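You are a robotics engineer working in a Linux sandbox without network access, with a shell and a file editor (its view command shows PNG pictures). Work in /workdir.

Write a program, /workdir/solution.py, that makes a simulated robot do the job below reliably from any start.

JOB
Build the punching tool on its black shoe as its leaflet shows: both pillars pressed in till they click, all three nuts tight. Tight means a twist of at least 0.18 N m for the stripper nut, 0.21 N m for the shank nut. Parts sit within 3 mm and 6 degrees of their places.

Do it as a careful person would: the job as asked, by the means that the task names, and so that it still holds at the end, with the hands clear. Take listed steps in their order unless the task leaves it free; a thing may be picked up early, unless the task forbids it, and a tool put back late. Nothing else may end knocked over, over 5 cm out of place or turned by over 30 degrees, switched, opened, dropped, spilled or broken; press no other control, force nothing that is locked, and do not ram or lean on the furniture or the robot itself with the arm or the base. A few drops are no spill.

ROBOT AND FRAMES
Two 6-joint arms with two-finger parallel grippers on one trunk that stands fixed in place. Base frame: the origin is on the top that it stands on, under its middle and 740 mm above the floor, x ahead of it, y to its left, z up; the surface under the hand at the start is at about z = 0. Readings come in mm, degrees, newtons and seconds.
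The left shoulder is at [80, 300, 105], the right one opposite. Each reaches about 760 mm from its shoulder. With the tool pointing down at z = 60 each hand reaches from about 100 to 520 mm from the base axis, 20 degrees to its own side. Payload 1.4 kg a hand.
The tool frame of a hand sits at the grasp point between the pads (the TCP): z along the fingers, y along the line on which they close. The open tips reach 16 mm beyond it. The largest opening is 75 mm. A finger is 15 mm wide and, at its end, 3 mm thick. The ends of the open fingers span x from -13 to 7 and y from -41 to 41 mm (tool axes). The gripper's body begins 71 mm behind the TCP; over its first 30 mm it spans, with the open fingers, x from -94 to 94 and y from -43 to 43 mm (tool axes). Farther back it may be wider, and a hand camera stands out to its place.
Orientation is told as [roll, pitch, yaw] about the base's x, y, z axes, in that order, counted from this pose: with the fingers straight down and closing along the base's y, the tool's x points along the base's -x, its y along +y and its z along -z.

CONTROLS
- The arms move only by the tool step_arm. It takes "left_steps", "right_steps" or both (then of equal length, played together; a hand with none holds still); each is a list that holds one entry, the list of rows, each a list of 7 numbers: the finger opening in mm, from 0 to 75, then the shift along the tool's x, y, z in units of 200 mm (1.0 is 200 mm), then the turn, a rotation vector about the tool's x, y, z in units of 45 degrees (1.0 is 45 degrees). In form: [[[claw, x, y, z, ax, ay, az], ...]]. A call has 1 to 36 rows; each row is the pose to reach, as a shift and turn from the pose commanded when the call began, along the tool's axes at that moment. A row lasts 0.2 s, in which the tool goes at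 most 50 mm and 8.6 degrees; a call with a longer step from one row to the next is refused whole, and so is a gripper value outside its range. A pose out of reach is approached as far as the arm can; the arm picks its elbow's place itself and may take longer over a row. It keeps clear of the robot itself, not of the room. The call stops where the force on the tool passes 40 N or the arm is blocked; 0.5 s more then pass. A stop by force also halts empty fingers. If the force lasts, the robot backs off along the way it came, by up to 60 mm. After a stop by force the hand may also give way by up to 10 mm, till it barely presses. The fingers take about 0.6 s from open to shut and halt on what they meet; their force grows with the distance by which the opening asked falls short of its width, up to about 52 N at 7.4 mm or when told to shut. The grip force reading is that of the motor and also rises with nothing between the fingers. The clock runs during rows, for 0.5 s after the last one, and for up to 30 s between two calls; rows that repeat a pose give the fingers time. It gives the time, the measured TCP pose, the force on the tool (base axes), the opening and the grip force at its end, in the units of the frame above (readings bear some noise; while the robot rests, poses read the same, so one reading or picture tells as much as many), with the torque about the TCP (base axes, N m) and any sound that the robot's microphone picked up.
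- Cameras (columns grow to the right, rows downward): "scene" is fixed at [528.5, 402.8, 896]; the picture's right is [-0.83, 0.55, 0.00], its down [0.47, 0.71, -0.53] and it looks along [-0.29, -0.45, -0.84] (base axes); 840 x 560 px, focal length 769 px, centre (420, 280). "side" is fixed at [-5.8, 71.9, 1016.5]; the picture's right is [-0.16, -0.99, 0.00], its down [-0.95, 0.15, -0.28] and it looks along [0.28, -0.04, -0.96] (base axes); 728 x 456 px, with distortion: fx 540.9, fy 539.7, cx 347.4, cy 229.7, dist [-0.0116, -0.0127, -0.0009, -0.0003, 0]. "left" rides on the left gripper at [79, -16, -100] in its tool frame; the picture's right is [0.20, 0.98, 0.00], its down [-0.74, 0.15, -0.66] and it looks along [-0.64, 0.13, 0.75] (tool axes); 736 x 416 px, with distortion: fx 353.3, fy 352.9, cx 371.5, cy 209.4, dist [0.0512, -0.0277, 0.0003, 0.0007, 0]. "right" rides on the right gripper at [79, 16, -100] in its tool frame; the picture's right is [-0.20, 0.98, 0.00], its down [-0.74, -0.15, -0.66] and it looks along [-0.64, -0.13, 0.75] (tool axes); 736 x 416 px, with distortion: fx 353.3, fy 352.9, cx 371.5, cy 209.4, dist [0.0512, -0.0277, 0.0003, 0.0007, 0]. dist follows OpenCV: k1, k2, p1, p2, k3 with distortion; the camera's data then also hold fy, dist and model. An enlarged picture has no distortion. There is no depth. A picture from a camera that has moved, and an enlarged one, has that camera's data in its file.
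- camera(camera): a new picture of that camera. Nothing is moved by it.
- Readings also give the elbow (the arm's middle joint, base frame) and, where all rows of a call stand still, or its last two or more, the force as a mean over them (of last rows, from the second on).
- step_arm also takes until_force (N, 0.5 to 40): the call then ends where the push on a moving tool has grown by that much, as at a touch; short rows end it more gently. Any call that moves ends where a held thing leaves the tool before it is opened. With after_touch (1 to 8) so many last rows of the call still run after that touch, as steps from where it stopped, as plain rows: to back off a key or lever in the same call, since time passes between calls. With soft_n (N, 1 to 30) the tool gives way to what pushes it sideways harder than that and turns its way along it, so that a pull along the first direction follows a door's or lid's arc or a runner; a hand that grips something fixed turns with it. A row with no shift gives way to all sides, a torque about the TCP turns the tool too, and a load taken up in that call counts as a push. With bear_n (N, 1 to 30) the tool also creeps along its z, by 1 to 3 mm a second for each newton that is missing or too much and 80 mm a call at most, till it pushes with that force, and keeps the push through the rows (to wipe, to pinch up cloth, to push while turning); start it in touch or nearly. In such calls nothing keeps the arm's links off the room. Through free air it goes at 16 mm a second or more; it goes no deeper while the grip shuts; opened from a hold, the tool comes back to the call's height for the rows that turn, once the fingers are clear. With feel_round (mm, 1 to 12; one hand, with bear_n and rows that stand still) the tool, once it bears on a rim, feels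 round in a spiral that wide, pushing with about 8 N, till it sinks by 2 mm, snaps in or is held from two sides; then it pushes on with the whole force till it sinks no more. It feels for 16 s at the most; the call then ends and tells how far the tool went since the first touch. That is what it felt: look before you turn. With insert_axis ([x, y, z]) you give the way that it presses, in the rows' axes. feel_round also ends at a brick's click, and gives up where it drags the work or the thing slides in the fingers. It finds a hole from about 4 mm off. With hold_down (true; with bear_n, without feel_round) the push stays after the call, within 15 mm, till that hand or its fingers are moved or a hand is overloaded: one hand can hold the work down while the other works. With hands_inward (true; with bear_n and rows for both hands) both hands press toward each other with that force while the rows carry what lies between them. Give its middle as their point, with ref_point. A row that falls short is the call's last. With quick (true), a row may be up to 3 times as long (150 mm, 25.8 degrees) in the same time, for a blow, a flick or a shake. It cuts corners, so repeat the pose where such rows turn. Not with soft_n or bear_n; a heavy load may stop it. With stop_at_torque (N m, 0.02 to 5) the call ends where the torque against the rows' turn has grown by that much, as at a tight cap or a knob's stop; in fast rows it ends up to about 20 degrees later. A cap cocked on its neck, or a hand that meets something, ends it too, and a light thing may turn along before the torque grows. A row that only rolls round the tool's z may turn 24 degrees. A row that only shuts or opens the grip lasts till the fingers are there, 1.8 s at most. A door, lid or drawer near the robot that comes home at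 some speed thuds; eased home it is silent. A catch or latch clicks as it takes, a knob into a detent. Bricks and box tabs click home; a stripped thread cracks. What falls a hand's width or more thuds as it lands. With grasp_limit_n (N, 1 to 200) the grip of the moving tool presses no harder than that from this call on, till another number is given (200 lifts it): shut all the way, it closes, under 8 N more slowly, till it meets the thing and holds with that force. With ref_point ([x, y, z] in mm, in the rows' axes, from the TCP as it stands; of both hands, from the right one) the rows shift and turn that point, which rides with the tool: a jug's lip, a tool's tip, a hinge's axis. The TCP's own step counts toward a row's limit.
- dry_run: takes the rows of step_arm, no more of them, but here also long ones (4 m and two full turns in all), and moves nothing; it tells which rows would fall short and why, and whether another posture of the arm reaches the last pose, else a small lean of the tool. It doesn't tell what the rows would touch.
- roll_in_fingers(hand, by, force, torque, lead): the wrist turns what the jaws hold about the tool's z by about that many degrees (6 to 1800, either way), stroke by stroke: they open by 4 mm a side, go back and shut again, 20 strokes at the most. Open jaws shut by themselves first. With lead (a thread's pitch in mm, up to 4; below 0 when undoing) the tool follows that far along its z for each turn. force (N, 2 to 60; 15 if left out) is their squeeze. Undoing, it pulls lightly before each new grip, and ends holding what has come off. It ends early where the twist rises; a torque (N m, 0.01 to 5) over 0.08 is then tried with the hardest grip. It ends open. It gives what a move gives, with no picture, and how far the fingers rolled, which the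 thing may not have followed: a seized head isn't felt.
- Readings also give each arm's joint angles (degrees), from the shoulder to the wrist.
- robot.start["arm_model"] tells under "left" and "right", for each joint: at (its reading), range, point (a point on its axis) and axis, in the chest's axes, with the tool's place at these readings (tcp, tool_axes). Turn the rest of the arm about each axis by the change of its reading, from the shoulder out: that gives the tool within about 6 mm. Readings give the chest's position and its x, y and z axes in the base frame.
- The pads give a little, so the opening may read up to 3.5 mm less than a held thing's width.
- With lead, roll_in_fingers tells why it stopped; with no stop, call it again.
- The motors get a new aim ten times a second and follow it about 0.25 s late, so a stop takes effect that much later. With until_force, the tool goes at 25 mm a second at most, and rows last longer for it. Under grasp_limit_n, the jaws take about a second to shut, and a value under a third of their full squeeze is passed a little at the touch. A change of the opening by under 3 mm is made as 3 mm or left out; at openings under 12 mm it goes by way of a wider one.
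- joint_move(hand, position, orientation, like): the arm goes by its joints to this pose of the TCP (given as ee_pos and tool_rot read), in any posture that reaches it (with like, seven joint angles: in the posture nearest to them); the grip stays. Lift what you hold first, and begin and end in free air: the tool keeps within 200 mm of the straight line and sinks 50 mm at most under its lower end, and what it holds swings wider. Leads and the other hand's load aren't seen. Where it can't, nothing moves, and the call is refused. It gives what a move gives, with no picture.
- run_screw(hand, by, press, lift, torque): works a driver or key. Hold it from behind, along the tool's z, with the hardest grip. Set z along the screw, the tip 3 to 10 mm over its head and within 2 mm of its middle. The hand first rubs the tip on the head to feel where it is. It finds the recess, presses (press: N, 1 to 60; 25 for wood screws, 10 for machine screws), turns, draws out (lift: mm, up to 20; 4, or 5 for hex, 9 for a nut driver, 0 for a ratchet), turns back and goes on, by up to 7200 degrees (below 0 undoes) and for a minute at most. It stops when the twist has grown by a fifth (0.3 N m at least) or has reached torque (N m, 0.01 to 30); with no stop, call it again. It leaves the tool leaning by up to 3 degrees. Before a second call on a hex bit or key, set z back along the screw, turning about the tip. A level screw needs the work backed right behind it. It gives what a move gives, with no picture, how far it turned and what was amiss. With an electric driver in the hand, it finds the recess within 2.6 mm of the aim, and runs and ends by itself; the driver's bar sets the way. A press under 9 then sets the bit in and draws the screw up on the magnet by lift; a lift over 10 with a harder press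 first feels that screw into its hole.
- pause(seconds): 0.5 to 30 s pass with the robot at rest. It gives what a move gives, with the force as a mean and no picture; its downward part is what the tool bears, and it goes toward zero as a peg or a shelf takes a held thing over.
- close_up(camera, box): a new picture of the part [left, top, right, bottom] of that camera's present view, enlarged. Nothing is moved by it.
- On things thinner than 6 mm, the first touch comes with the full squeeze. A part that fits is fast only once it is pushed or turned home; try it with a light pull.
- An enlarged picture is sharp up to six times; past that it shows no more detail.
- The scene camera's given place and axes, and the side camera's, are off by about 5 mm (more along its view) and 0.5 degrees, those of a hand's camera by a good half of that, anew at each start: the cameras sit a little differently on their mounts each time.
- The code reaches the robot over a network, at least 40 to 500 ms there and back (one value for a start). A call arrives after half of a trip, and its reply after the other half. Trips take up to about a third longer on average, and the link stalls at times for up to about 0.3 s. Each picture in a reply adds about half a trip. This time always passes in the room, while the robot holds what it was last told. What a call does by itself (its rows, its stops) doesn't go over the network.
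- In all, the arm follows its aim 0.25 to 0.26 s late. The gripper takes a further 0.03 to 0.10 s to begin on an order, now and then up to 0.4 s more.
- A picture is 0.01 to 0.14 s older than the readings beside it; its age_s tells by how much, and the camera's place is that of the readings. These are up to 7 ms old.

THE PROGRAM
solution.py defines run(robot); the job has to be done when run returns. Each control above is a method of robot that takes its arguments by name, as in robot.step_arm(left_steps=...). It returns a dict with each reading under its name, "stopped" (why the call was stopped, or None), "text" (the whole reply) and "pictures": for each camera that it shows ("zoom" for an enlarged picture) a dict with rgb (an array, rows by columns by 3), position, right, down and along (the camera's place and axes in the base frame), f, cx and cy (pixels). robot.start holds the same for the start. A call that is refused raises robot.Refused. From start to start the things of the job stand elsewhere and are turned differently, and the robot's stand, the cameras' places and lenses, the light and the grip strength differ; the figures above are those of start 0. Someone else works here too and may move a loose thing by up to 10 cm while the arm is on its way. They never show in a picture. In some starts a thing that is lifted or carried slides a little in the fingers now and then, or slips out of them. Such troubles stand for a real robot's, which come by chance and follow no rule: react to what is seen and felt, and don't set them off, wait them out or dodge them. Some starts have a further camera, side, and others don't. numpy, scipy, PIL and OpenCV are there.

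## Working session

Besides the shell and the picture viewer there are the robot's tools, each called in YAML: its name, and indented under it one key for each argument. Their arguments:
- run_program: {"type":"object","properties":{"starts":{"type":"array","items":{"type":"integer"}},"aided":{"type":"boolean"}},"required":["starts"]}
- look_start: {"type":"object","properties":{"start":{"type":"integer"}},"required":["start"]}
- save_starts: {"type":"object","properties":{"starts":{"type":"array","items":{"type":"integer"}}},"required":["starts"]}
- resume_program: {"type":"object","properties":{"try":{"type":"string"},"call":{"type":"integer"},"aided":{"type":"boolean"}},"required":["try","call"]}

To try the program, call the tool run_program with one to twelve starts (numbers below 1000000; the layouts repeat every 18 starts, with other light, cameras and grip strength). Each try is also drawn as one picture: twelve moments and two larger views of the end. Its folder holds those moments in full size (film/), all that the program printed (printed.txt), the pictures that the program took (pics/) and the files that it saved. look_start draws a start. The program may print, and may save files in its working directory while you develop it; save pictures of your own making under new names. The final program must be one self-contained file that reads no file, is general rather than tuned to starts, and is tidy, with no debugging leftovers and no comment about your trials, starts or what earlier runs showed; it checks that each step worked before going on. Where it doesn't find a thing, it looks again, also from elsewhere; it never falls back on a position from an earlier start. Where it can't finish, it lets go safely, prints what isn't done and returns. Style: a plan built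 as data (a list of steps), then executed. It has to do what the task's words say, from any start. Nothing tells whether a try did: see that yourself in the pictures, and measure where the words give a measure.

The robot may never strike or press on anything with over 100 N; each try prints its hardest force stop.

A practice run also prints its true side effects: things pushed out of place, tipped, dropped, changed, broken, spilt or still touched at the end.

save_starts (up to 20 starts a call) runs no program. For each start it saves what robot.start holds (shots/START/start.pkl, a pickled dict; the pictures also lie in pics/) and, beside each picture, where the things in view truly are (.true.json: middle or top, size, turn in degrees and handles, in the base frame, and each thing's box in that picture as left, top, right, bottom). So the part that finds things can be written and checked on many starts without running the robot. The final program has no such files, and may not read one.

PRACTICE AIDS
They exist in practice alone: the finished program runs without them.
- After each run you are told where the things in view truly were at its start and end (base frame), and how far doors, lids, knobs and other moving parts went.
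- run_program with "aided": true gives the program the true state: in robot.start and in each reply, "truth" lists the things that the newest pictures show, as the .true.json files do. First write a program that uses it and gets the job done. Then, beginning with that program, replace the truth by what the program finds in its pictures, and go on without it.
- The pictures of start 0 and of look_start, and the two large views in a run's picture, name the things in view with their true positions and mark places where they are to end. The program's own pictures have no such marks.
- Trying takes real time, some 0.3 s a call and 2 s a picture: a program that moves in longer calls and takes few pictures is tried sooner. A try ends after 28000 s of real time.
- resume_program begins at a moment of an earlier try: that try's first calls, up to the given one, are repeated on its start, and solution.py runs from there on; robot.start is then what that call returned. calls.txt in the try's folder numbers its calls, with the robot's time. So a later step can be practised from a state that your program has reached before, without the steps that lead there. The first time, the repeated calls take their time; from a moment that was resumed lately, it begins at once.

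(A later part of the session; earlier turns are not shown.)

run_program:
  starts: [108,109,111,105,100,101,102,103]

```text
start 108: the program ran to its end; ended at 1098 s after 706 calls; force stops 0; side effects: none; picture: runs/054_start108/film.png
truly, at the start (base frame, mm): die shoe middle [330.0, -50.0, 28.0], turned -90.0 degrees; die spring middle [231.0, -39.0, 22.0], turned -11.0 degrees; die spring middle [476.0, -7.0, 22.0], turned -32.0 degrees; round die middle [217.0, 118.0, 11.0], turned -98.0 degrees; stripper bar middle [277.0, -242.0, 5.0], turned -111.0 degrees; punch plate middle [112.0, -110.0, 13.0], turned 135.0 degrees; round punch middle [400.0, 145.0, 37.0], turned -90.0 degrees; guide pillar middle [443.0, 104.0, 11.0], turned -83.0 degrees; stripper nut middle [479.0, -284.0, 7.0], turned -78.0 degrees; guide pillar middle [442.0, -199.0, 11.0], turned 160.0 degrees; stripper nut middle [394.0, -292.0, 7.0], turned 89.0 degrees; shank nut middle [241.0, -105.0, 15.0], turned -55.0 degrees; round stone middle [384.0, 322.0, 10.0], turned -90.0 degrees; hexagon stone middle [386.0, 378.0, 9.0], turned -76.0 degrees; small round stone middle [332.0, 350.0, 9.0], turned -90.0 degrees; hexagon stone middle [278.0, 320.0, 9.0], turned -50.0 degrees
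truly, at the end (base frame, mm): die shoe middle [330.0, -50.0, 28.0], turned -90.0 degrees; die spring middle [330.0, 5.0, 46.0], turned 4.0 degrees; die spring middle [330.0, -106.0, 46.0], turned -31.0 degrees; round die middle [330.0, -50.0, 21.0], turned 83.0 degrees; stripper bar middle [329.0, -50.0, 39.0], turned -90.0 degrees; punch plate middle [330.0, -50.0, 81.0], turned 90.0 degrees; round punch middle [330.0, -50.0, 72.0], turned 12.0 degrees; guide pillar middle [330.0, 5.0, 55.0], turned 165.0 degrees; stripper nut middle [360.0, -50.0, 51.0], turned -58.0 degrees; guide pillar middle [330.0, -105.0, 55.0], turned -91.0 degrees; stripper nut middle [300.0, -50.0, 51.0], turned 113.0 degrees; shank nut middle [330.0, -50.0, 107.0], turned 169.0 degrees; hexagon stone middle [278.0, 320.0, 9.0], turned -50.0 degrees; small round stone middle [332.0, 350.0, 9.0], turned -90.0 degrees; round stone middle [384.0, 322.0, 10.0], turned -90.0 degrees; hexagon stone middle [386.0, 378.0, 9.0], turned -76.0 degrees
DONE t 1097.6 real 1695

start 109: the program ran to its end; ended at 1168 s after 709 calls; force stops 0; side effects: none; picture: runs/054_start109/film.png
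truly, at the start (base frame, mm): die shoe middle [295.0, -7.0, 28.0], turned -164.0 degrees; die spring middle [159.0, 119.0, 22.0], turned 37.0 degrees; die spring middle [143.0, 15.0, 22.0], turned 134.0 degrees; round die middle [382.0, 171.0, 11.0], turned 156.0 degrees; stripper bar middle [-10.0, -200.0, 5.0], turned 168.0 degrees; punch plate middle [262.0, -430.0, 13.0], turned -9.0 degrees; round punch middle [300.0, 145.0, 37.0], turned -90.0 degrees; guide pillar middle [343.0, 178.0, 11.0], turned 162.0 degrees; stripper nut middle [334.0, -258.0, 7.0], turned 46.0 degrees; guide pillar middle [136.0, -80.0, 11.0], turned -148.0 degrees; stripper nut middle [185.0, -158.0, 7.0], turned 145.0 degrees; shank nut middle [289.0, -159.0, 15.0], turned -136.0 degrees; round stone middle [284.0, 322.0, 10.0], turned -90.0 degrees; hexagon stone middle [286.0, 378.0, 9.0], turned -76.0 degrees; small round stone middle [232.0, 350.0, 9.0], turned -90.0 degrees; hexagon stone middle [178.0, 320.0, 9.0], turned -50.0 degrees
truly, at the end (base frame, mm): die shoe middle [295.0, -7.0, 28.0], turned -164.0 degrees; die spring middle [243.0, -22.0, 46.0], turned 37.0 degrees; die spring middle [348.0, 7.0, 46.0], turned 164.0 degrees; round die middle [295.0, -7.0, 21.0], turned 172.0 degrees; stripper bar middle [294.0, -8.0, 39.0], turned -164.0 degrees; punch plate middle [295.0, -7.0, 81.0], turned 16.0 degrees; round punch middle [295.0, -8.0, 72.0], turned -104.0 degrees; guide pillar middle [242.0, -23.0, 55.0], turned 129.0 degrees; stripper nut middle [303.0, -36.0, 51.0], turned 97.0 degrees; guide pillar middle [348.0, 8.0, 55.0], turned -73.0 degrees; stripper nut middle [287.0, 21.0, 51.0], turned 90.0 degrees; shank nut middle [295.0, -7.0, 107.0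], turned 171.0 degrees; small round stone middle [232.0, 350.0, 9.0], turned -90.0 degrees; hexagon stone middle [178.0, 320.0, 9.0], turned -50.0 degrees; hexagon stone middle [286.0, 378.0, 9.0], turned -76.0 degrees; round stone middle [284.0, 322.0, 10.0], turned -90.0 degrees
DONE t 1168.3 real 1846

start 111: the program ran to its end; ended at 1146 s after 847 calls; force stops 0; side effects: none; picture: runs/054_start111/film.png
truly, at the start (base frame, mm): die shoe middle [340.0, -41.0, 28.0], turned -169.0 degrees; die spring middle [172.0, 180.0, 22.0], turned -67.0 degrees; die spring middle [298.0, 172.0, 22.0], turned -22.0 degrees; round die middle [100.0, -64.0, 11.0], turned -31.0 degrees; stripper bar middle [143.0, -235.0, 5.0], turned 84.0 degrees; punch plate middle [170.0, -396.0, 13.0], turned -88.0 degrees; round punch middle [350.0, 95.0, 37.0], turned -90.0 degrees; guide pillar middle [360.0, 185.0, 11.0], turned 159.0 degrees; stripper nut middle [130.0, -123.0, 7.0], turned -70.0 degrees; guide pillar middle [153.0, -28.0, 11.0], turned -5.0 degrees; stripper nut middle [211.0, -89.0, 7.0], turned 55.0 degrees; shank nut middle [322.0, -143.0, 15.0], turned 3.0 degrees; round stone middle [334.0, 272.0, 10.0], turned -90.0 degrees; hexagon stone middle [336.0, 328.0, 9.0], turned -76.0 degrees; small round stone middle [282.0, 300.0, 9.0], turned -90.0 degrees; square stone middle [230.0, 330.0, 9.0], turned -70.0 degrees
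truly, at the end (base frame, mm): die shoe middle [340.0, -40.0, 28.0], turned -169.0 degrees; die spring middle [286.0, -52.0, 46.0], turned -116.0 degrees; die spring middle [394.0, -29.0, 46.0], turned -49.0 degrees; round die middle [339.0, -41.0, 21.0], turned 25.0 degrees; stripper bar middle [340.0, -40.0, 39.0], turned 11.0 degrees; punch plate middle [340.0, -40.0, 81.0], turned 11.0 degrees; round punch middle [340.0, -40.0, 72.0], turned -94.0 degrees; guide pillar middle [286.0, -51.0, 55.0], turned -171.0 degrees; stripper nut middle [334.0, -11.0, 51.0], turned -52.0 degrees; guide pillar middle [394.0, -30.0, 55.0], turned -77.0 degrees; stripper nut middle [346.0, -70.0, 51.0], turned 20.0 degrees; shank nut middle [340.0, -40.0, 107.0], turned -102.0 degrees; square stone middle [230.0, 330.0, 9.0], turned -70.0 degrees; hexagon stone middle [228.0, 270.0, 9.0], turned -50.0 degrees; small round stone middle [282.0, 300.0, 9.0], turned -90.0 degrees; hexagon stone middle [336.0, 328.0, 9.0], turned -76.0 degrees
! 8 477 the left hand has no room to hold the pillar mount/attempt/insert/init
! 13 654 the spring has slipped out of the fingers mount/take/draw_off/slide
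DONE t 1146.2 real 1781

start 105: the program ran to its end; ended at 1186 s after 790 calls; force stops 0; side effects: none; picture: runs/054_start105/film.png
truly, at the start (base frame, mm): die shoe middle [346.0, -54.0, 28.0], turned -93.0 degrees; die spring middle [235.0, 124.0, 22.0], turned -121.0 degrees; die spring middle [453.0, 70.0, 22.0], turned -26.0 degrees; round die middle [333.0, 93.0, 11.0], turned -177.0 degrees; stripper bar middle [450.0, -71.0, 5.0], turned 147.0 degrees; punch plate middle [208.0, -239.0, 13.0], turned -34.0 degrees; round punch middle [400.0, 145.0, 37.0], turned -90.0 degrees; guide pillar middle [263.0, -98.0, 11.0], turned -32.0 degrees; stripper nut middle [459.0, -182.0, 7.0], turned 129.0 degrees; guide pillar middle [209.0, -45.0, 11.0], turned 79.0 degrees; stripper nut middle [261.0, -39.0, 7.0], turned -13.0 degrees; shank nut middle [385.0, -295.0, 15.0], turned 145.0 degrees; round stone middle [384.0, 322.0, 10.0], turned -90.0 degrees; hexagon stone middle [386.0, 378.0, 9.0], turned -76.0 degrees; small round stone middle [332.0, 350.0, 9.0], turned -90.0 degrees; hexagon stone middle [278.0, 320.0, 9.0], turned -50.0 degrees
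truly, at the end (base frame, mm): die shoe middle [345.0, -55.0, 28.0], turned -93.0 degrees; die spring middle [347.0, 0.0, 46.0], turned -138.0 degrees; die spring middle [342.0, -109.0, 46.0], turned -28.0 degrees; round die middle [345.0, -55.0, 21.0], turned -149.0 degrees; stripper bar middle [345.0, -55.0, 39.0], turned 88.0 degrees; punch plate middle [345.0, -55.0, 81.0], turned 87.0 degrees; round punch middle [345.0, -54.0, 72.0], turned 33.0 degrees; guide pillar middle [343.0, -109.0, 55.0], turned -166.0 degrees; stripper nut middle [316.0, -53.0, 51.0], turned 133.0 degrees; guide pillar middle [348.0, 0.0, 55.0], turned -169.0 degrees; stripper nut middle [375.0, -56.0, 51.0], turned -41.0 degrees; shank nut middle [345.0, -55.0, 107.0], turned 172.0 degrees; square stone middle [280.0, 380.0, 9.0], turned -70.0 degrees; hexagon stone middle [278.0, 320.0, 9.0], turned -50.0 degrees; small round stone middle [332.0, 350.0, 9.0], turned -90.0 degrees; round stone middle [384.0, 322.0, 10.0], turned -90.0 degrees
! 15 637 the punch does not go onto its seat mount/attempt/insert
DONE t 1185.6 real 2451

start 100: the program ran to its end; ended at 1138 s after 714 calls; force stops 0; side effects: none; picture: runs/054_start100/film.png
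truly, at the start (base frame, mm): die shoe middle [185.0, -144.0, 28.0], turned 167.0 degrees; die spring middle [323.0, -24.0, 22.0], turned -82.0 degrees; die spring middle [222.0, 29.0, 22.0], turned 33.0 degrees; round die middle [163.0, 32.0, 11.0], turned 53.0 degrees; stripper bar middle [422.0, -217.0, 5.0], turned -85.0 degrees; punch plate middle [282.0, -341.0, 13.0], turned 85.0 degrees; round punch middle [400.0, 45.0, 37.0], turned -90.0 degrees; guide pillar middle [418.0, -137.0, 11.0], turned 37.0 degrees; stripper nut middle [391.0, -54.0, 7.0], turned 99.0 degrees; guide pillar middle [388.0, 154.0, 11.0], turned -15.0 degrees; stripper nut middle [201.0, -303.0, 7.0], turned -113.0 degrees; shank nut middle [383.0, -489.0, 15.0], turned -141.0 degrees; hexagon stone middle [386.0, 278.0, 9.0], turned -76.0 degrees; round stone middle [384.0, 222.0, 10.0], turned -90.0 degrees; small round stone middle [332.0, 250.0, 9.0], turned -90.0 degrees; square stone middle [280.0, 280.0, 9.0], turned -70.0 degrees
truly, at the end (base frame, mm): die shoe middle [185.0, -145.0, 28.0], turned 167.0 degrees; die spring middle [132.0, -132.0, 46.0], turned 100.0 degrees; die spring middle [240.0, -157.0, 46.0], turned 33.0 degrees; round die middle [185.0, -144.0, 21.0], turned -5.0 degrees; stripper bar middle [185.0, -145.0, 39.0], turned -13.0 degrees; punch plate middle [185.0, -145.0, 81.0], turned -13.0 degrees; round punch middle [186.0, -144.0, 72.0], turned 110.0 degrees; guide pillar middle [239.0, -157.0, 55.0], turned -89.0 degrees; stripper nut middle [179.0, -174.0, 51.0], turned 109.0 degrees; guide pillar middle [132.0, -132.0, 55.0], turned 74.0 degrees; stripper nut middle [192.0, -115.0, 51.0], turned -132.0 degrees; shank nut middle [185.0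, -145.0, 107.0], turned -113.0 degrees; square stone middle [280.0, 280.0, 9.0], turned -70.0 degrees; hexagon stone middle [278.0, 220.0, 9.0], turned -50.0 degrees; small round stone middle [332.0, 250.0, 9.0], turned -90.0 degrees; hexagon stone middle [386.0, 278.0, 9.0], turned -76.0 degrees
DONE t 1138.4 real 1799

start 101: the program ran to its end; ended at 1107 s after 696 calls; force stops 0; side effects: none; picture: runs/054_start101/film.png
truly, at the start (base frame, mm): die shoe middle [332.0, -175.0, 28.0], turned 96.0 degrees; die spring middle [283.0, -28.0, 22.0], turned -2.0 degrees; die spring middle [169.0, 34.0, 22.0], turned 136.0 degrees; round die middle [357.0, 46.0, 11.0], turned 12.0 degrees; stripper bar middle [386.0, -435.0, 5.0], turned -93.0 degrees; punch plate middle [162.0, -118.0, 13.0], turned 67.0 degrees; round punch middle [400.0, -5.0, 37.0], turned -90.0 degrees; guide pillar middle [473.0, 82.0, 11.0], turned 0.0 degrees; stripper nut middle [296.0, -370.0, 7.0], turned -115.0 degrees; guide pillar middle [331.0, 117.0, 11.0], turned 180.0 degrees; stripper nut middle [419.0, -193.0, 7.0], turned 128.0 degrees; shank nut middle [440.0, -272.0, 15.0], turned 47.0 degrees; hexagon stone middle [386.0, 228.0, 9.0], turned -76.0 degrees; small round stone middle [332.0, 200.0, 9.0], turned -90.0 degrees; round stone middle [384.0, 172.0, 10.0], turned -90.0 degrees; square stone middle [280.0, 230.0, 9.0], turned -70.0 degrees
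truly, at the end (base frame, mm): die shoe middle [331.0, -175.0, 28.0], turned 96.0 degrees; die spring middle [338.0, -230.0, 46.0], turned -27.0 degrees; die spring middle [325.0, -120.0, 46.0], turned -67.0 degrees; round die middle [331.0, -175.0, 21.0], turned -146.0 degrees; stripper bar middle [332.0, -175.0, 39.0], turned -84.0 degrees; punch plate middle [331.0, -175.0, 81.0], turned -84.0 degrees; round punch middle [332.0, -175.0, 72.0], turned -113.0 degrees; guide pillar middle [325.0, -120.0, 55.0], turned -174.0 degrees; stripper nut middle [302.0, -178.0, 51.0], turned -1.0 degrees; guide pillar middle [338.0, -230.0, 55.0], turned -114.0 degrees; stripper nut middle [361.0, -172.0, 51.0], turned 93.0 degrees; shank nut middle [331.0, -175.0, 107.0], turned 132.0 degrees; square stone middle [280.0, 230.0, 9.0], turned -70.0 degrees; small round stone middle [332.0, 200.0, 9.0], turned -90.0 degrees; hexagon stone middle [278.0, 170.0, 9.0], turned -50.0 degrees; hexagon stone middle [386.0, 228.0, 9.0], turned -76.0 degrees
DONE t 1107.3 real 1709

start 102: the program ran to its end; ended at 1002 s after 700 calls; force stops 0; side effects: none; picture: runs/054_start102/film.png
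truly, at the start (base frame, mm): die shoe middle [268.0, -26.0, 28.0], turned -87.0 degrees; die spring middle [312.0, 240.0, 22.0], turned -42.0 degrees; die spring middle [254.0, 225.0, 22.0], turned -53.0 degrees; round die middle [351.0, 53.0, 11.0], turned 113.0 degrees; stripper bar middle [160.0, 80.0, 5.0], turned -30.0 degrees; punch plate middle [216.0, -236.0, 13.0], turned -106.0 degrees; round punch middle [350.0, 195.0, 37.0], turned -90.0 degrees; guide pillar middle [287.0, 101.0, 11.0], turned 102.0 degrees; stripper nut middle [79.0, -54.0, 7.0], turned -138.0 degrees; guide pillar middle [159.0, 183.0, 11.0], turned 142.0 degrees; stripper nut middle [324.0, -195.0, 7.0], turned -8.0 degrees; shank nut middle [346.0, -293.0, 15.0], turned 40.0 degrees; round stone middle [334.0, 372.0, 10.0], turned -90.0 degrees; hexagon stone middle [336.0, 428.0, 9.0], turned -76.0 degrees; small round stone middle [282.0, 400.0, 9.0], turned -90.0 degrees; hexagon stone middle [228.0, 370.0, 9.0], turned -50.0 degrees
truly, at the end (base frame, mm): die shoe middle [268.0, -26.0, 28.0], turned -87.0 degrees; die spring middle [271.0, -82.0, 46.0], turned -69.0 degrees; die spring middle [265.0, 28.0, 46.0], turned -82.0 degrees; round die middle [268.0, -26.0, 21.0], turned 115.0 degrees; stripper bar middle [269.0, -27.0, 39.0], turned 93.0 degrees; punch plate middle [268.0, -26.0, 81.0], turned -88.0 degrees; round punch middle [268.0, -26.0, 72.0], turned -113.0 degrees; guide pillar middle [271.0, -81.0, 55.0], turned -177.0 degrees; stripper nut middle [298.0, -25.0, 51.0], turned -113.0 degrees; guide pillar middle [266.0, 29.0, 55.0], turned 168.0 degrees; stripper nut middle [238.0, -28.0, 51.0], turned -30.0 degrees; shank nut middle [268.0, -26.0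, 107.0], turned 146.0 degrees; hexagon stone middle [228.0, 370.0, 9.0], turned -50.0 degrees; square stone middle [230.0, 430.0, 9.0], turned -70.0 degrees; small round stone middle [282.0, 400.0, 9.0], turned -90.0 degrees; round stone middle [334.0, 372.0, 10.0], turned -90.0 degrees
! 8 371 the pillar has slipped out of the fingers mount/take/draw_off/slide
DONE t 1001.6 real 1566

start 103: the program ran to its end; ended at 971 s after 694 calls; force stops 0; side effects: none; picture: runs/054_start103/film.png
truly, at the start (base frame, mm): die shoe middle [343.0, -198.0, 28.0], turned -90.0 degrees; die spring middle [150.0, -59.0, 22.0], turned -4.0 degrees; die spring middle [235.0, 66.0, 22.0], turned 98.0 degrees; round die middle [155.0, 94.0, 11.0], turned -83.0 degrees; stripper bar middle [403.0, -447.0, 5.0], turned 42.0 degrees; punch plate middle [196.0, -174.0, 13.0], turned -118.0 degrees; round punch middle [400.0, 45.0, 37.0], turned -90.0 degrees; guide pillar middle [301.0, 23.0, 11.0], turned -99.0 degrees; stripper nut middle [313.0, -415.0, 7.0], turned 147.0 degrees; guide pillar middle [486.0, 134.0, 11.0], turned 90.0 degrees; stripper nut middle [138.0, -435.0, 7.0], turned -72.0 degrees; shank nut middle [438.0, -219.0, 15.0], turned -52.0 degrees; hexagon stone middle [386.0, 278.0, 9.0], turned -76.0 degrees; round stone middle [384.0, 222.0, 10.0], turned -90.0 degrees; small round stone middle [332.0, 250.0, 9.0], turned -90.0 degrees; square stone middle [280.0, 280.0, 9.0], turned -70.0 degrees
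truly, at the end (base frame, mm): die shoe middle [343.0, -198.0, 28.0], turned -90.0 degrees; die spring middle [344.0, -252.0, 46.0], turned -94.0 degrees; die spring middle [343.0, -144.0, 46.0], turned -67.0 degrees; round die middle [343.0, -198.0, 21.0], turned 127.0 degrees; stripper bar middle [344.0, -198.0, 39.0], turned 91.0 degrees; punch plate middle [343.0, -198.0, 81.0], turned 90.0 degrees; round punch middle [343.0, -198.0, 72.0], turned -121.0 degrees; guide pillar middle [344.0, -253.0, 55.0], turned -104.0 degrees; stripper nut middle [313.0, -198.0, 51.0], turned 154.0 degrees; guide pillar middle [343.0, -143.0, 55.0], turned -161.0 degrees; stripper nut middle [373.0, -198.0, 51.0], turned 24.0 degrees; shank nut middle [343.0, -198.0, 107.0], turned 109.0 degrees; square stone middle [280.0, 280.0, 9.0], turned -70.0 degrees; hexagon stone middle [278.0, 220.0, 9.0], turned -50.0 degrees; small round stone middle [332.0, 250.0, 9.0], turned -90.0 degrees; hexagon stone middle [386.0, 278.0, 9.0], turned -76.0 degrees
DONE t 970.6 real 1605
```

```bash
cd /workdir && cat src/a_geom.py src/b_shape.py src/c_parts.py
```

```text
"""Build the punching tool on its shoe, step by step as its leaflet shows.

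Lengths are in mm and angles in radians; a pose is a 4 x 4 matrix in the base frame.
"""
import collections
import contextlib
import copy
import functools
import itertools
import re

import cv2
import numpy as np
from numpy.linalg import inv, norm
from scipy.optimize import least_squares
from scipy.spatial import ConvexHull, KDTree
from scipy.spatial.transform import Rotation

DEG = np.pi / 180
UP = np.array([0., 0., 1.])


class Trouble(Exception):
    """A step did not work out."""


class NoWay(Trouble):
    """A move was not begun, since it is out of reach or blocked."""


class Barred(NoWay):
    """The robot would not make a move that seemed fine. That is noted, so a new plan will go round it."""


def replanning(action):
    """Lets an action begin anew a few times where the robot bars one of its moves."""
    @functools.wraps(action)
    def attempt(*arguments, **options):
        for _ in range(5):
            with contextlib.suppress(Barred):
                return action(*arguments, **options)
        return action(*arguments, **options)
    return attempt


# ---------------------------------------------------------------- poses

def shift(x=0., y=0., z=0.):
    out = np.zeros(np.broadcast(x, y, z).shape + (4, 4)) + np.eye(4)
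    out[..., 0, 3], out[..., 1, 3], out[..., 2, 3] = x, y, z
    return out


def turn(axis, angle):
    """Rotation about the axis 'x', 'y' or 'z'; an array of angles gives a stack of poses."""
    i, j = {'x': (1, 2), 'y': (2, 0), 'z': (0, 1)}[axis]
    out = np.zeros(np.shape(angle) + (4, 4)) + np.eye(4)
    out[..., i, i] = out[..., j, j] = np.cos(angle)
    out[..., j, i] = np.sin(angle)
    out[..., i, j] = -np.sin(angle)
    return out


def pose_of(rotation, position):
    out = np.eye(4)
    out[:3, :3], out[:3, 3] = rotation, position
    return out


def nudge(step):
    """The pose for a step of six numbers: a shift and a rotation vector."""
    return pose_of(cv2.Rodrigues(np.array(step[3:6], float))[0], step[:3])


def step_of(pose):
    return np.r_[pose[:3, 3], Rotation.from_matrix(pose[:3, :3]).as_rotvec()]


def carry(pose, points):
    return points @ np.swapaxes(pose[..., :3, :3], -1, -2) + pose[..., None, :3, 3]


def unit(vector):
    return vector / (norm(vector, axis=-1, keepdims=True) + 1e-12)


def wrap(angle, period=2 * np.pi):
    return (angle + period / 2) % period - period / 2


def angle_between(a, b):
    return np.arccos(np.clip(np.sum(unit(a) * unit(b), -1), -1, 1))


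def beads(*corners, radius, pitch):
    """Balls (x, y, z, radius) along a line of corners."""
    corners = np.array(corners, float)
    rows = [np.linspace(a, b, 2 + int(norm(b - a) / pitch)) for a, b in zip(corners, corners[1:])]
    points = np.unique(np.vstack(rows), axis=0)
    return np.c_[points, np.full(len(points), radius)]


def swing(a, b):
    """The smallest rotation that takes direction a to direction b."""
    return nudge(np.r_[0, 0, 0, unit(np.cross(a, b)) * angle_between(a, b)])


# ---------------------------------------------------------------- the arms' kinematics

SHOULDERS = {'left': np.array([60., 300., 105.]), 'right': np.array([60., -300., 105.])}
SHOULDER_OUT, UPPER_ARM, FOREARM, WRIST, HAND = 20., 264., (-60., 245.), 74., (44., 0., 166.25)
JOINT_LOW = np.array([-148, -88, 2, -88, -88, -118]) * DEG
JOINT_HIGH = np.array([148, 118, 175, 88, 88, 118]) * DEG
CAMERA_Y = {'left': -16, 'right': 16}
TOOL_DOWN = np.diag([-1., 1., -1., 1.])


def links(base, q):
    """Poses of the turret, upper arm, forearm, wrist, wrist's crossing and tool of the arm on this base."""
    q = np.moveaxis(np.asarray(q, float), -1, 0)
    turret = base @ turn('z', q[0])
    upper = turret @ shift(x=SHOULDER_OUT) @ turn('y', q[1])
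    fore = upper @ shift(z=UPPER_ARM) @ turn('y', q[2])
    wrist = fore @ shift(x=FOREARM[0], z=FOREARM[1]) @ turn('y', q[3])
    crossing = wrist @ shift(z=WRIST) @ turn('x', q[4])
    return turret, upper, fore, wrist, crossing, crossing @ turn('z', q[5]) @ shift(*HAND)


def forward(base, q):
    return links(base, q)[-1]


def joints_for(base, tool):
    """Joint angles (elbow up) for one tool pose or a stack; NaN where it is too far."""
    tool = inv(base) @ tool
    centre = tool[..., :3, 3] - tool[..., :3, :3] @ np.array(HAND)
    heading = np.arctan2(centre[..., 1], centre[..., 0])
    local = turn('z', -heading) @ tool
    pitch = np.arctan2(local[..., 0, 2], local[..., 2, 2]) % (2 * np.pi)
    out = np.hypot(centre[..., 0], centre[..., 1]) - SHOULDER_OUT - WRIST * np.sin(pitch)
    high = centre[..., 2] - WRIST * np.cos(pitch)
    fore = np.hypot(*FOREARM)
    cos = (out ** 2 + high ** 2 - UPPER_ARM ** 2 - fore ** 2) / (2 * UPPER_ARM * fore)
    bend = np.arccos(np.where(abs(cos) <= 1, cos, np.nan))
    lean = np.arctan2(out, high) - np.arctan2(fore * np.sin(bend), UPPER_ARM + fore * cos)
    elbow = bend + np.arctan2(-FOREARM[0], FOREARM[1])
    return np.stack([heading, lean, elbow, pitch - lean - elbow,
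                     -np.arcsin(np.clip(local[..., 1, 2], -1, 1)),
                     np.arctan2(local[..., 1, 0], local[..., 1, 1])], -1)


def joint_room(q):
    """How far the nearest joint is from its end; a stretched elbow and a wrist over the shoulder count as ends."""
    lean, slope, pitch = np.moveaxis(np.cumsum(q[..., 1:4], -1), -1, 0)
    out = (SHOULDER_OUT + UPPER_ARM * np.sin(lean) + FOREARM[0] * np.cos(slope) + FOREARM[1] * np.sin(slope)
           + WRIST * np.sin(pitch))
    room = np.minimum(np.minimum(q - JOINT_LOW, JOINT_HIGH - q).min(-1), (out - 55) / 4 * DEG)
    return np.nan_to_num(np.minimum(room, (q[..., 2] - 24 * DEG) / 2), nan=-1.)

# ---------------------------------------------------------------- shapes

class Shape:
    """A body of cones and convex hulls, with the edges that a camera can see on it."""

    def __init__(self, pitch=2.):
        self.pitch = pitch
        self.cones, self.hulls = [], []
        self.points, self.tangents, self.bulges = np.zeros((0, 3)), np.zeros((0, 3)), np.zeros(0)
        self.corners = np.zeros((0, 3))

    def add_edge(self, points, tangents, bulge=0.):
        """With a bulge, the points are the middle of a round wire, and its outline is the edge."""
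        self.bulges = np.r_[self.bulges, np.full(len(points), bulge)]
        self.points = np.vstack([self.points, points])
        self.tangents = np.vstack([self.tangents, np.broadcast_to(tangents, points.shape)])
        return self

    def spaced(self, a, b):
        count = max(2, int(norm(b - a) / self.pitch))
        return a + np.outer((np.arange(count) + .5) / count, b - a)

    def line(self, *corners):
        corners = np.array(corners, float)
        for a, b in zip(corners, corners[1:]):
            self.add_edge(self.spaced(a, b), unit(b - a))
        return self

    def ring(self, radius, z, x=0., y=0., bulge=0., weight=1):
        angle = np.linspace(0, 2 * np.pi, weight * max(14, int(7 * radius / self.pitch)), endpoint=False)
        cos, sin = np.cos(angle), np.sin(angle)
        return self.add_edge(np.c_[x + radius * cos, y + radius * sin, z + 0 * cos],
                             np.c_[-sin, cos, 0 * cos], bulge)

    def lathe(self, profile, x=0., y=0., rings=None):
        """A turned body from (radius, z) pairs; rings picks the pairs that show as an edge."""
        for k, (radius, z) in enumerate(profile):
            if rings is None or k in rings:
                self.ring(radius, z, x, y)
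            box = [(x + i * radius, y + j * radius, z) for i in (-1, 1) for j in (-1, 1)]
            self.corners = np.vstack([self.corners, box])
        self.cones += [(x, y, z0, r0, z1, r1)
                       for (r0, z0), (r1, z1) in zip(profile, profile[1:]) if z1 > z0]
        return self

    def hull(self, corners):
        corners = np.array(corners, float)
        self.hulls.append(np.unique(ConvexHull(corners).equations.round(5), axis=0))
        self.corners = np.vstack([self.corners, corners])
        return self

    def block(self, low, high, edges=True):
        corners = np.array(list(itertools.product(*zip(low, high))), float)
        for a, b in itertools.combinations(corners, 2):
            if edges and np.sum(a != b) == 1:
                self.line(a, b)
        return self.hull(corners)

    def hides(self, eye, points, swell=0.):
        """Which points the body hides from the eye, all in the body's own frame."""
        hidden = np.zeros(len(points), bool)
        way = eye - points
        with np.errstate(divide='ignore', invalid='ignore'):
            for planes in self.hulls:
                outside = points @ planes[:, :3].T + planes[:, 3] - swell
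                rate = way @ planes[:, :3].T + 1e-9
                cut = -outside / rate
                hidden |= (np.where(rate < 0, cut, 0).max(1).clip(0)
                           < np.where(rate > 0, cut, 1).min(1).clip(None, 1))
            for x, y, z0, r0, z1, r1 in self.cones:
                ends = (np.array([[z0 - swell], [z1 + swell]]) - points[:, 2]) / (way[:, 2] + 1e-9)
                first, last = ends.min(0).clip(0), ends.max(0).clip(None, 1)
                slope = (r1 - r0) / (z1 - z0)
                dx, dy = points[:, 0] - x, points[:, 1] - y
                radius, growth = r0 + swell + slope * (points[:, 2] - z0), slope * way[:, 2]
                a = way[:, 0] ** 2 + way[:, 1] ** 2 - growth ** 2
                b = dx * way[:, 0] + dy * way[:, 1] - radius * growth
                t = np.stack([first, last, np.clip(-b / a, first, last)])
                inside = a * t * t + 2 * b * t + dx * dx + dy * dy - radius ** 2 < 0
                hidden |= (first < last) & inside.any(0)
        return hidden

    def edges(self, eye):
        """Points and tangents of the edges and outlines that are in view of the eye."""
        points = [self.points + self.bulges[:, None] * unit(np.cross(self.tangents, eye - self.points))]
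        tangents = [self.tangents]
        for x, y, z0, r0, z1, r1 in self.cones:
            cos = (r0 + (r1 - r0) * (eye[2] - z0) / (z1 - z0)) / (np.hypot(eye[0] - x, eye[1] - y) + 1e-9)
            for sign in (-1, 1) if abs(cos) < 1 and z1 - z0 > 2.5 else ():
                angle = np.arctan2(eye[1] - y, eye[0] - x) + sign * np.arccos(cos)
                a, b = (np.array([x + r * np.cos(angle), y + r * np.sin(angle), z])
                        for r, z in ((r0, z0), (r1, z1)))
                points.append(self.spaced(a, b))
                tangents.append(np.broadcast_to(unit(b - a), points[-1].shape))
        points, tangents = np.vstack(points), np.vstack(tangents)
        seen = ~self.hides(eye, points, -.2)
        return points[seen], tangents[seen]

    def distance(self, points):
        """Distance of the points from the body (a lower bound near corners), below 0 inside."""
        out = np.full(points.shape[:-1], np.inf)
        for planes in self.hulls:
            out = np.minimum(out, (points @ planes[:, :3].T + planes[:, 3]).max(-1))
        for x, y, z0, r0, z1, r1 in self.cones:
            radial = np.hypot(points[..., 0] - x, points[..., 1] - y) - max(r0, r1)
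            axial = abs(points[..., 2] - (z0 + z1) / 2) - (z1 - z0) / 2
            out = np.minimum(out, np.where((radial > 0) & (axial > 0), np.hypot(radial, axial),
                                           np.maximum(radial, axial)))
        return out



# ---------------------------------------------------------------- the things, as measured

SHOE_TOP, STUD_Y, BORE_X = 20., 30., 55.


def shoe_shape():
    shape = Shape(2.5).block((-75, -45, 0), (75, 45, SHOE_TOP)).ring(14, SHOE_TOP)
    for sign in (-1, 1):
        shape.ring(8.2, SHOE_TOP, sign * BORE_X)
        shape.lathe([(7, SHOE_TOP), (7, 34), (3, 34), (3, 53.5), (2, 55)], 0, sign * STUD_Y, (1, 4))
    return shape


def bar_shape():
    shape = Shape().block((-43, -13, 0), (43, 13, 10)).ring(4.5, 10)
    return shape.ring(3.7, 10, -STUD_Y).ring(3.7, 10, STUD_Y)


def plate_shape():
    shape = Shape(2.5).block((-75, -22, 0), (75, 22, 16)).lathe([(9.5, 16), (9.5, 26)], rings=(1,))
    return shape.ring(5.6, 26).ring(8.3, 16, -BORE_X).ring(8.3, 16, BORE_X)


def nut_shape():
    """The edge of its boss counts most, since only that tells its underside from its top."""
    shape = Shape(1.5).lathe([(7.9, 0), (7.9, 4.6), (12.85, 4.6), (12.85, 13.5), (12.4, 14)], rings=(1, 2, 4))
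    return shape.ring(3.9, 14).ring(4.3, 0).ring(7.9, 0, weight=4)


def spring_shape():
    shape = Shape(1.5).lathe([(13, 3.5), (13, 41)], rings=())
    shape.corners[:, 2] = np.repeat([0, 44], 4)
    for z, bulge in itertools.product((3.5, 41.2), (-2, 2)):
        shape.ring(10.85, z, bulge=bulge)
    return shape


def rack_shape():
    return Shape(2.5).block((-71, -20, 0), (71, 20, 34)).ring(8.7, 34, -48).ring(8.7, 34, 48)


def leaflet_shape(half):
    face = [(0, -half, 0), (0, half, 0), (150, half, 265), (150, -half, 265)]
    return Shape(8.).line(*face, face[0]).hull(face + [(193, -half, 0), (193, half, 0)])


@functools.cache
def hand_shape(opening):
    """The two fingers and the gripper's body in the tool frame, with the fingers' outlines."""
    shape = Shape(1.5)
    for sign in (-1, 1):
        def at(*corners):
            return [(x, sign * (y + opening / 2), z) for x, y, z in corners]
        shape.line(*at((7, 23, -50), (6.8, 7.2, -11.5), (6.3, 2.7, 16), (6.3, 0, 16),
                       (-5.7, 0, 16), (-25.8, 0, -10), (-43.2, 0, -35)))
        middle = [(6.8, 0, -11.5), (6.8, 7.2, -11.5), (-27, 0, -11.5), (-27, 7.2, -11.5)]
        upper = [(7, 0, -50), (7, 23, -50), (-60, 0, -50), (-60, 23, -50)]
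        shape.hull(at((6.3, 0, 16), (6.3, 2.7, 16), (-5.7, 0, 16), (-5.7, 2.7, 16), *middle))
        shape.hull(at(*middle, *upper))
        shape.hull(at(*upper, *itertools.product((7, -94), (0, 25), (-60, -72))))
    return shape.block((-94, -45, -100), (10, 45, -64), edges=False)


# colours: (brightness, redness, yellowness), as logarithms against the grey table
BLACK, STEEL, PAPER, WOOD = (-.95, 0, -.04), (.15, 0, .02), (.45, .02, .05), (0, .25, .36)
RED, ORANGE, YELLOW = (-.6, .88, .07), (-.2, .49, .46), (-.15, .22, .82)


class Kind:
    """What all things of one sort share. Their frame stands at the foot, with z up when fitted.

    grips: (height on the axis, width there, how far the fingertips reach past that point).
    asides: how far from the first grip a long part may also be held, though only to lay it down elsewhere.
    lying: (height of the axis at the foot, its slope) for a round part on its side; lies: it is laid out so.
    overturns: it may land on its head when it falls.
    drop: from how far above its seat it may be let go. knurl: the height at which a nut's rim begins.
    """

    def __init__(self, name, shape, colour=None, mass=0., grips=(), lying=None, asides=(), lies=False,
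                 overturns=False, foot=0., drop=3., knurl=0.):
        self.name, self.shape, self.colour, self.mass = name, shape, colour, mass
        self.grips, self.asides, self.drop, self.knurl = grips, asides, drop, knurl
        self.round = not shape.hulls
        self.middle = (shape.corners.min(0) + shape.corners.max(0)) / 2
        self.size = np.ptp(shape.corners, axis=0)
        self.standing = shift(z=foot)
        self.lying = lying and shift(-self.middle[2], 0, lying[0]) @ turn('y', np.pi / 2 + lying[1] * DEG)
        overturned = shift(z=self.size[2]) @ turn('x', np.pi)
        self.stances = [self.standing] + [self.lying] * bool(lying) + [overturned] * overturns
        self.usual = self.lying if lies else self.standing


SHOE = Kind('shoe', shoe_shape(), BLACK)
RACK = Kind('rack', rack_shape(), WOOD)
LEAFLET = Kind('leaflet', leaflet_shape(210), PAPER)
DIE = Kind('die', Shape(1.5).lathe([(14, 0), (14, 21), (13, 22)]).ring(4.2, 22),
           STEEL, .09, [(17.5, 27, 5)], (13.5, 0))
BAR = Kind('stripper bar', bar_shape(), ORANGE, .17, [(5.5, 26, 4)], asides=(-34, -18, 18, 34))
NUT = Kind('stripper nut', nut_shape(), YELLOW, .04, [(8, 25, 5)], (12.6, 0), overturns=True, drop=1.7, knurl=4.5)
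PILLAR = Kind('pillar', Shape(1.5).lathe([(8, 0), (8, 14), (13, 14), (13, 18), (8.1, 18), (8.1, 93.5), (6, 99)],
                                         rings=(0, 2, 3, 4, 6)),
              STEEL, .17, [(48, 16, 7), (62, 16, 7), (78, 16, 7)], (14.2, 3.8), asides=(-42, -20, 40), lies=True)
SPRING = Kind('spring', spring_shape(), YELLOW, .04, [(28, 25, 7)], (12.5, 0), drop=5)
PLATE = Kind('punch plate', plate_shape(), RED, .22, [(7.5, 44, 5.5)], asides=(-34, -18, 18, 34))
PUNCH = Kind('punch', Shape(1.).lathe([(4, 0), (4, 11), (5, 11), (5, 55), (7.55, 55), (7.55, 64), (6.8, 65)],
                                      rings=(4, 5, 6)), STEEL, .04, [(61, 15, 4.5)], (4, -3.6), foot=4, drop=6)
SHANK = Kind('shank nut', Shape(1.5).lathe([(15, 0), (15, 23), (13.5, 24.5), (9.5, 24.5), (9.5, 43.2), (8.5, 44.2)],
                                           rings=(0, 1, 2, 4, 5)).ring(11.2, 0),
             BLACK, .12, [(14, 29, 7), (37, 18, 7)], (14.5, 0), lies=True, overturns=True, drop=1.7, knurl=11)
POLE = Kind('camera pole', Shape(9.).lathe([(52, 0), (52, 45), (42, 45), (42, 80), (24, 80), (24, 900)]))
FOOT = Kind('foot of an arm', Shape(9.).block((-40, -102, 0), (40, 102, 6)).lathe([(48, 0), (48, 140)]))
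BACKDROP = Kind('row in which leaflets may stand', leaflet_shape(900))
WALL = Kind('wall behind the leaflets', Shape().block((0, -900, 0), (99, 1200, 900), edges=False))
SIDE_FENCE = Kind('end of the work place', Shape().block((-400, -99, 0), (900, 0, 700), edges=False))
UNSEEN = Kind('room of parts not yet seen', Shape().block((130, -520, 0), (600, 420, 70), edges=False))


class Thing:
    def __init__(self, kind, pose):
        self.kind, self.pose = kind, pose
        self.seat = None  # its pose in the shoe's frame, once it is fitted
        self.fast = False  # it has clicked in or is screwed tight
        self.propped = False  # it rests on something other than the table

    @property
    def middle(self):
        return self.pose[:3, :3] @ self.kind.middle + self.pose[:3, 3]

    @property
    def corners(self):
        return carry(self.pose, self.kind.shape.corners)

    @property
    def on_its_side(self):
        return abs(self.pose[2, 2]) < .9

    def overlaps(self, things):
        return gaps((self.corners + 2 * self.middle) / 3, 0., things).min() < 0
```

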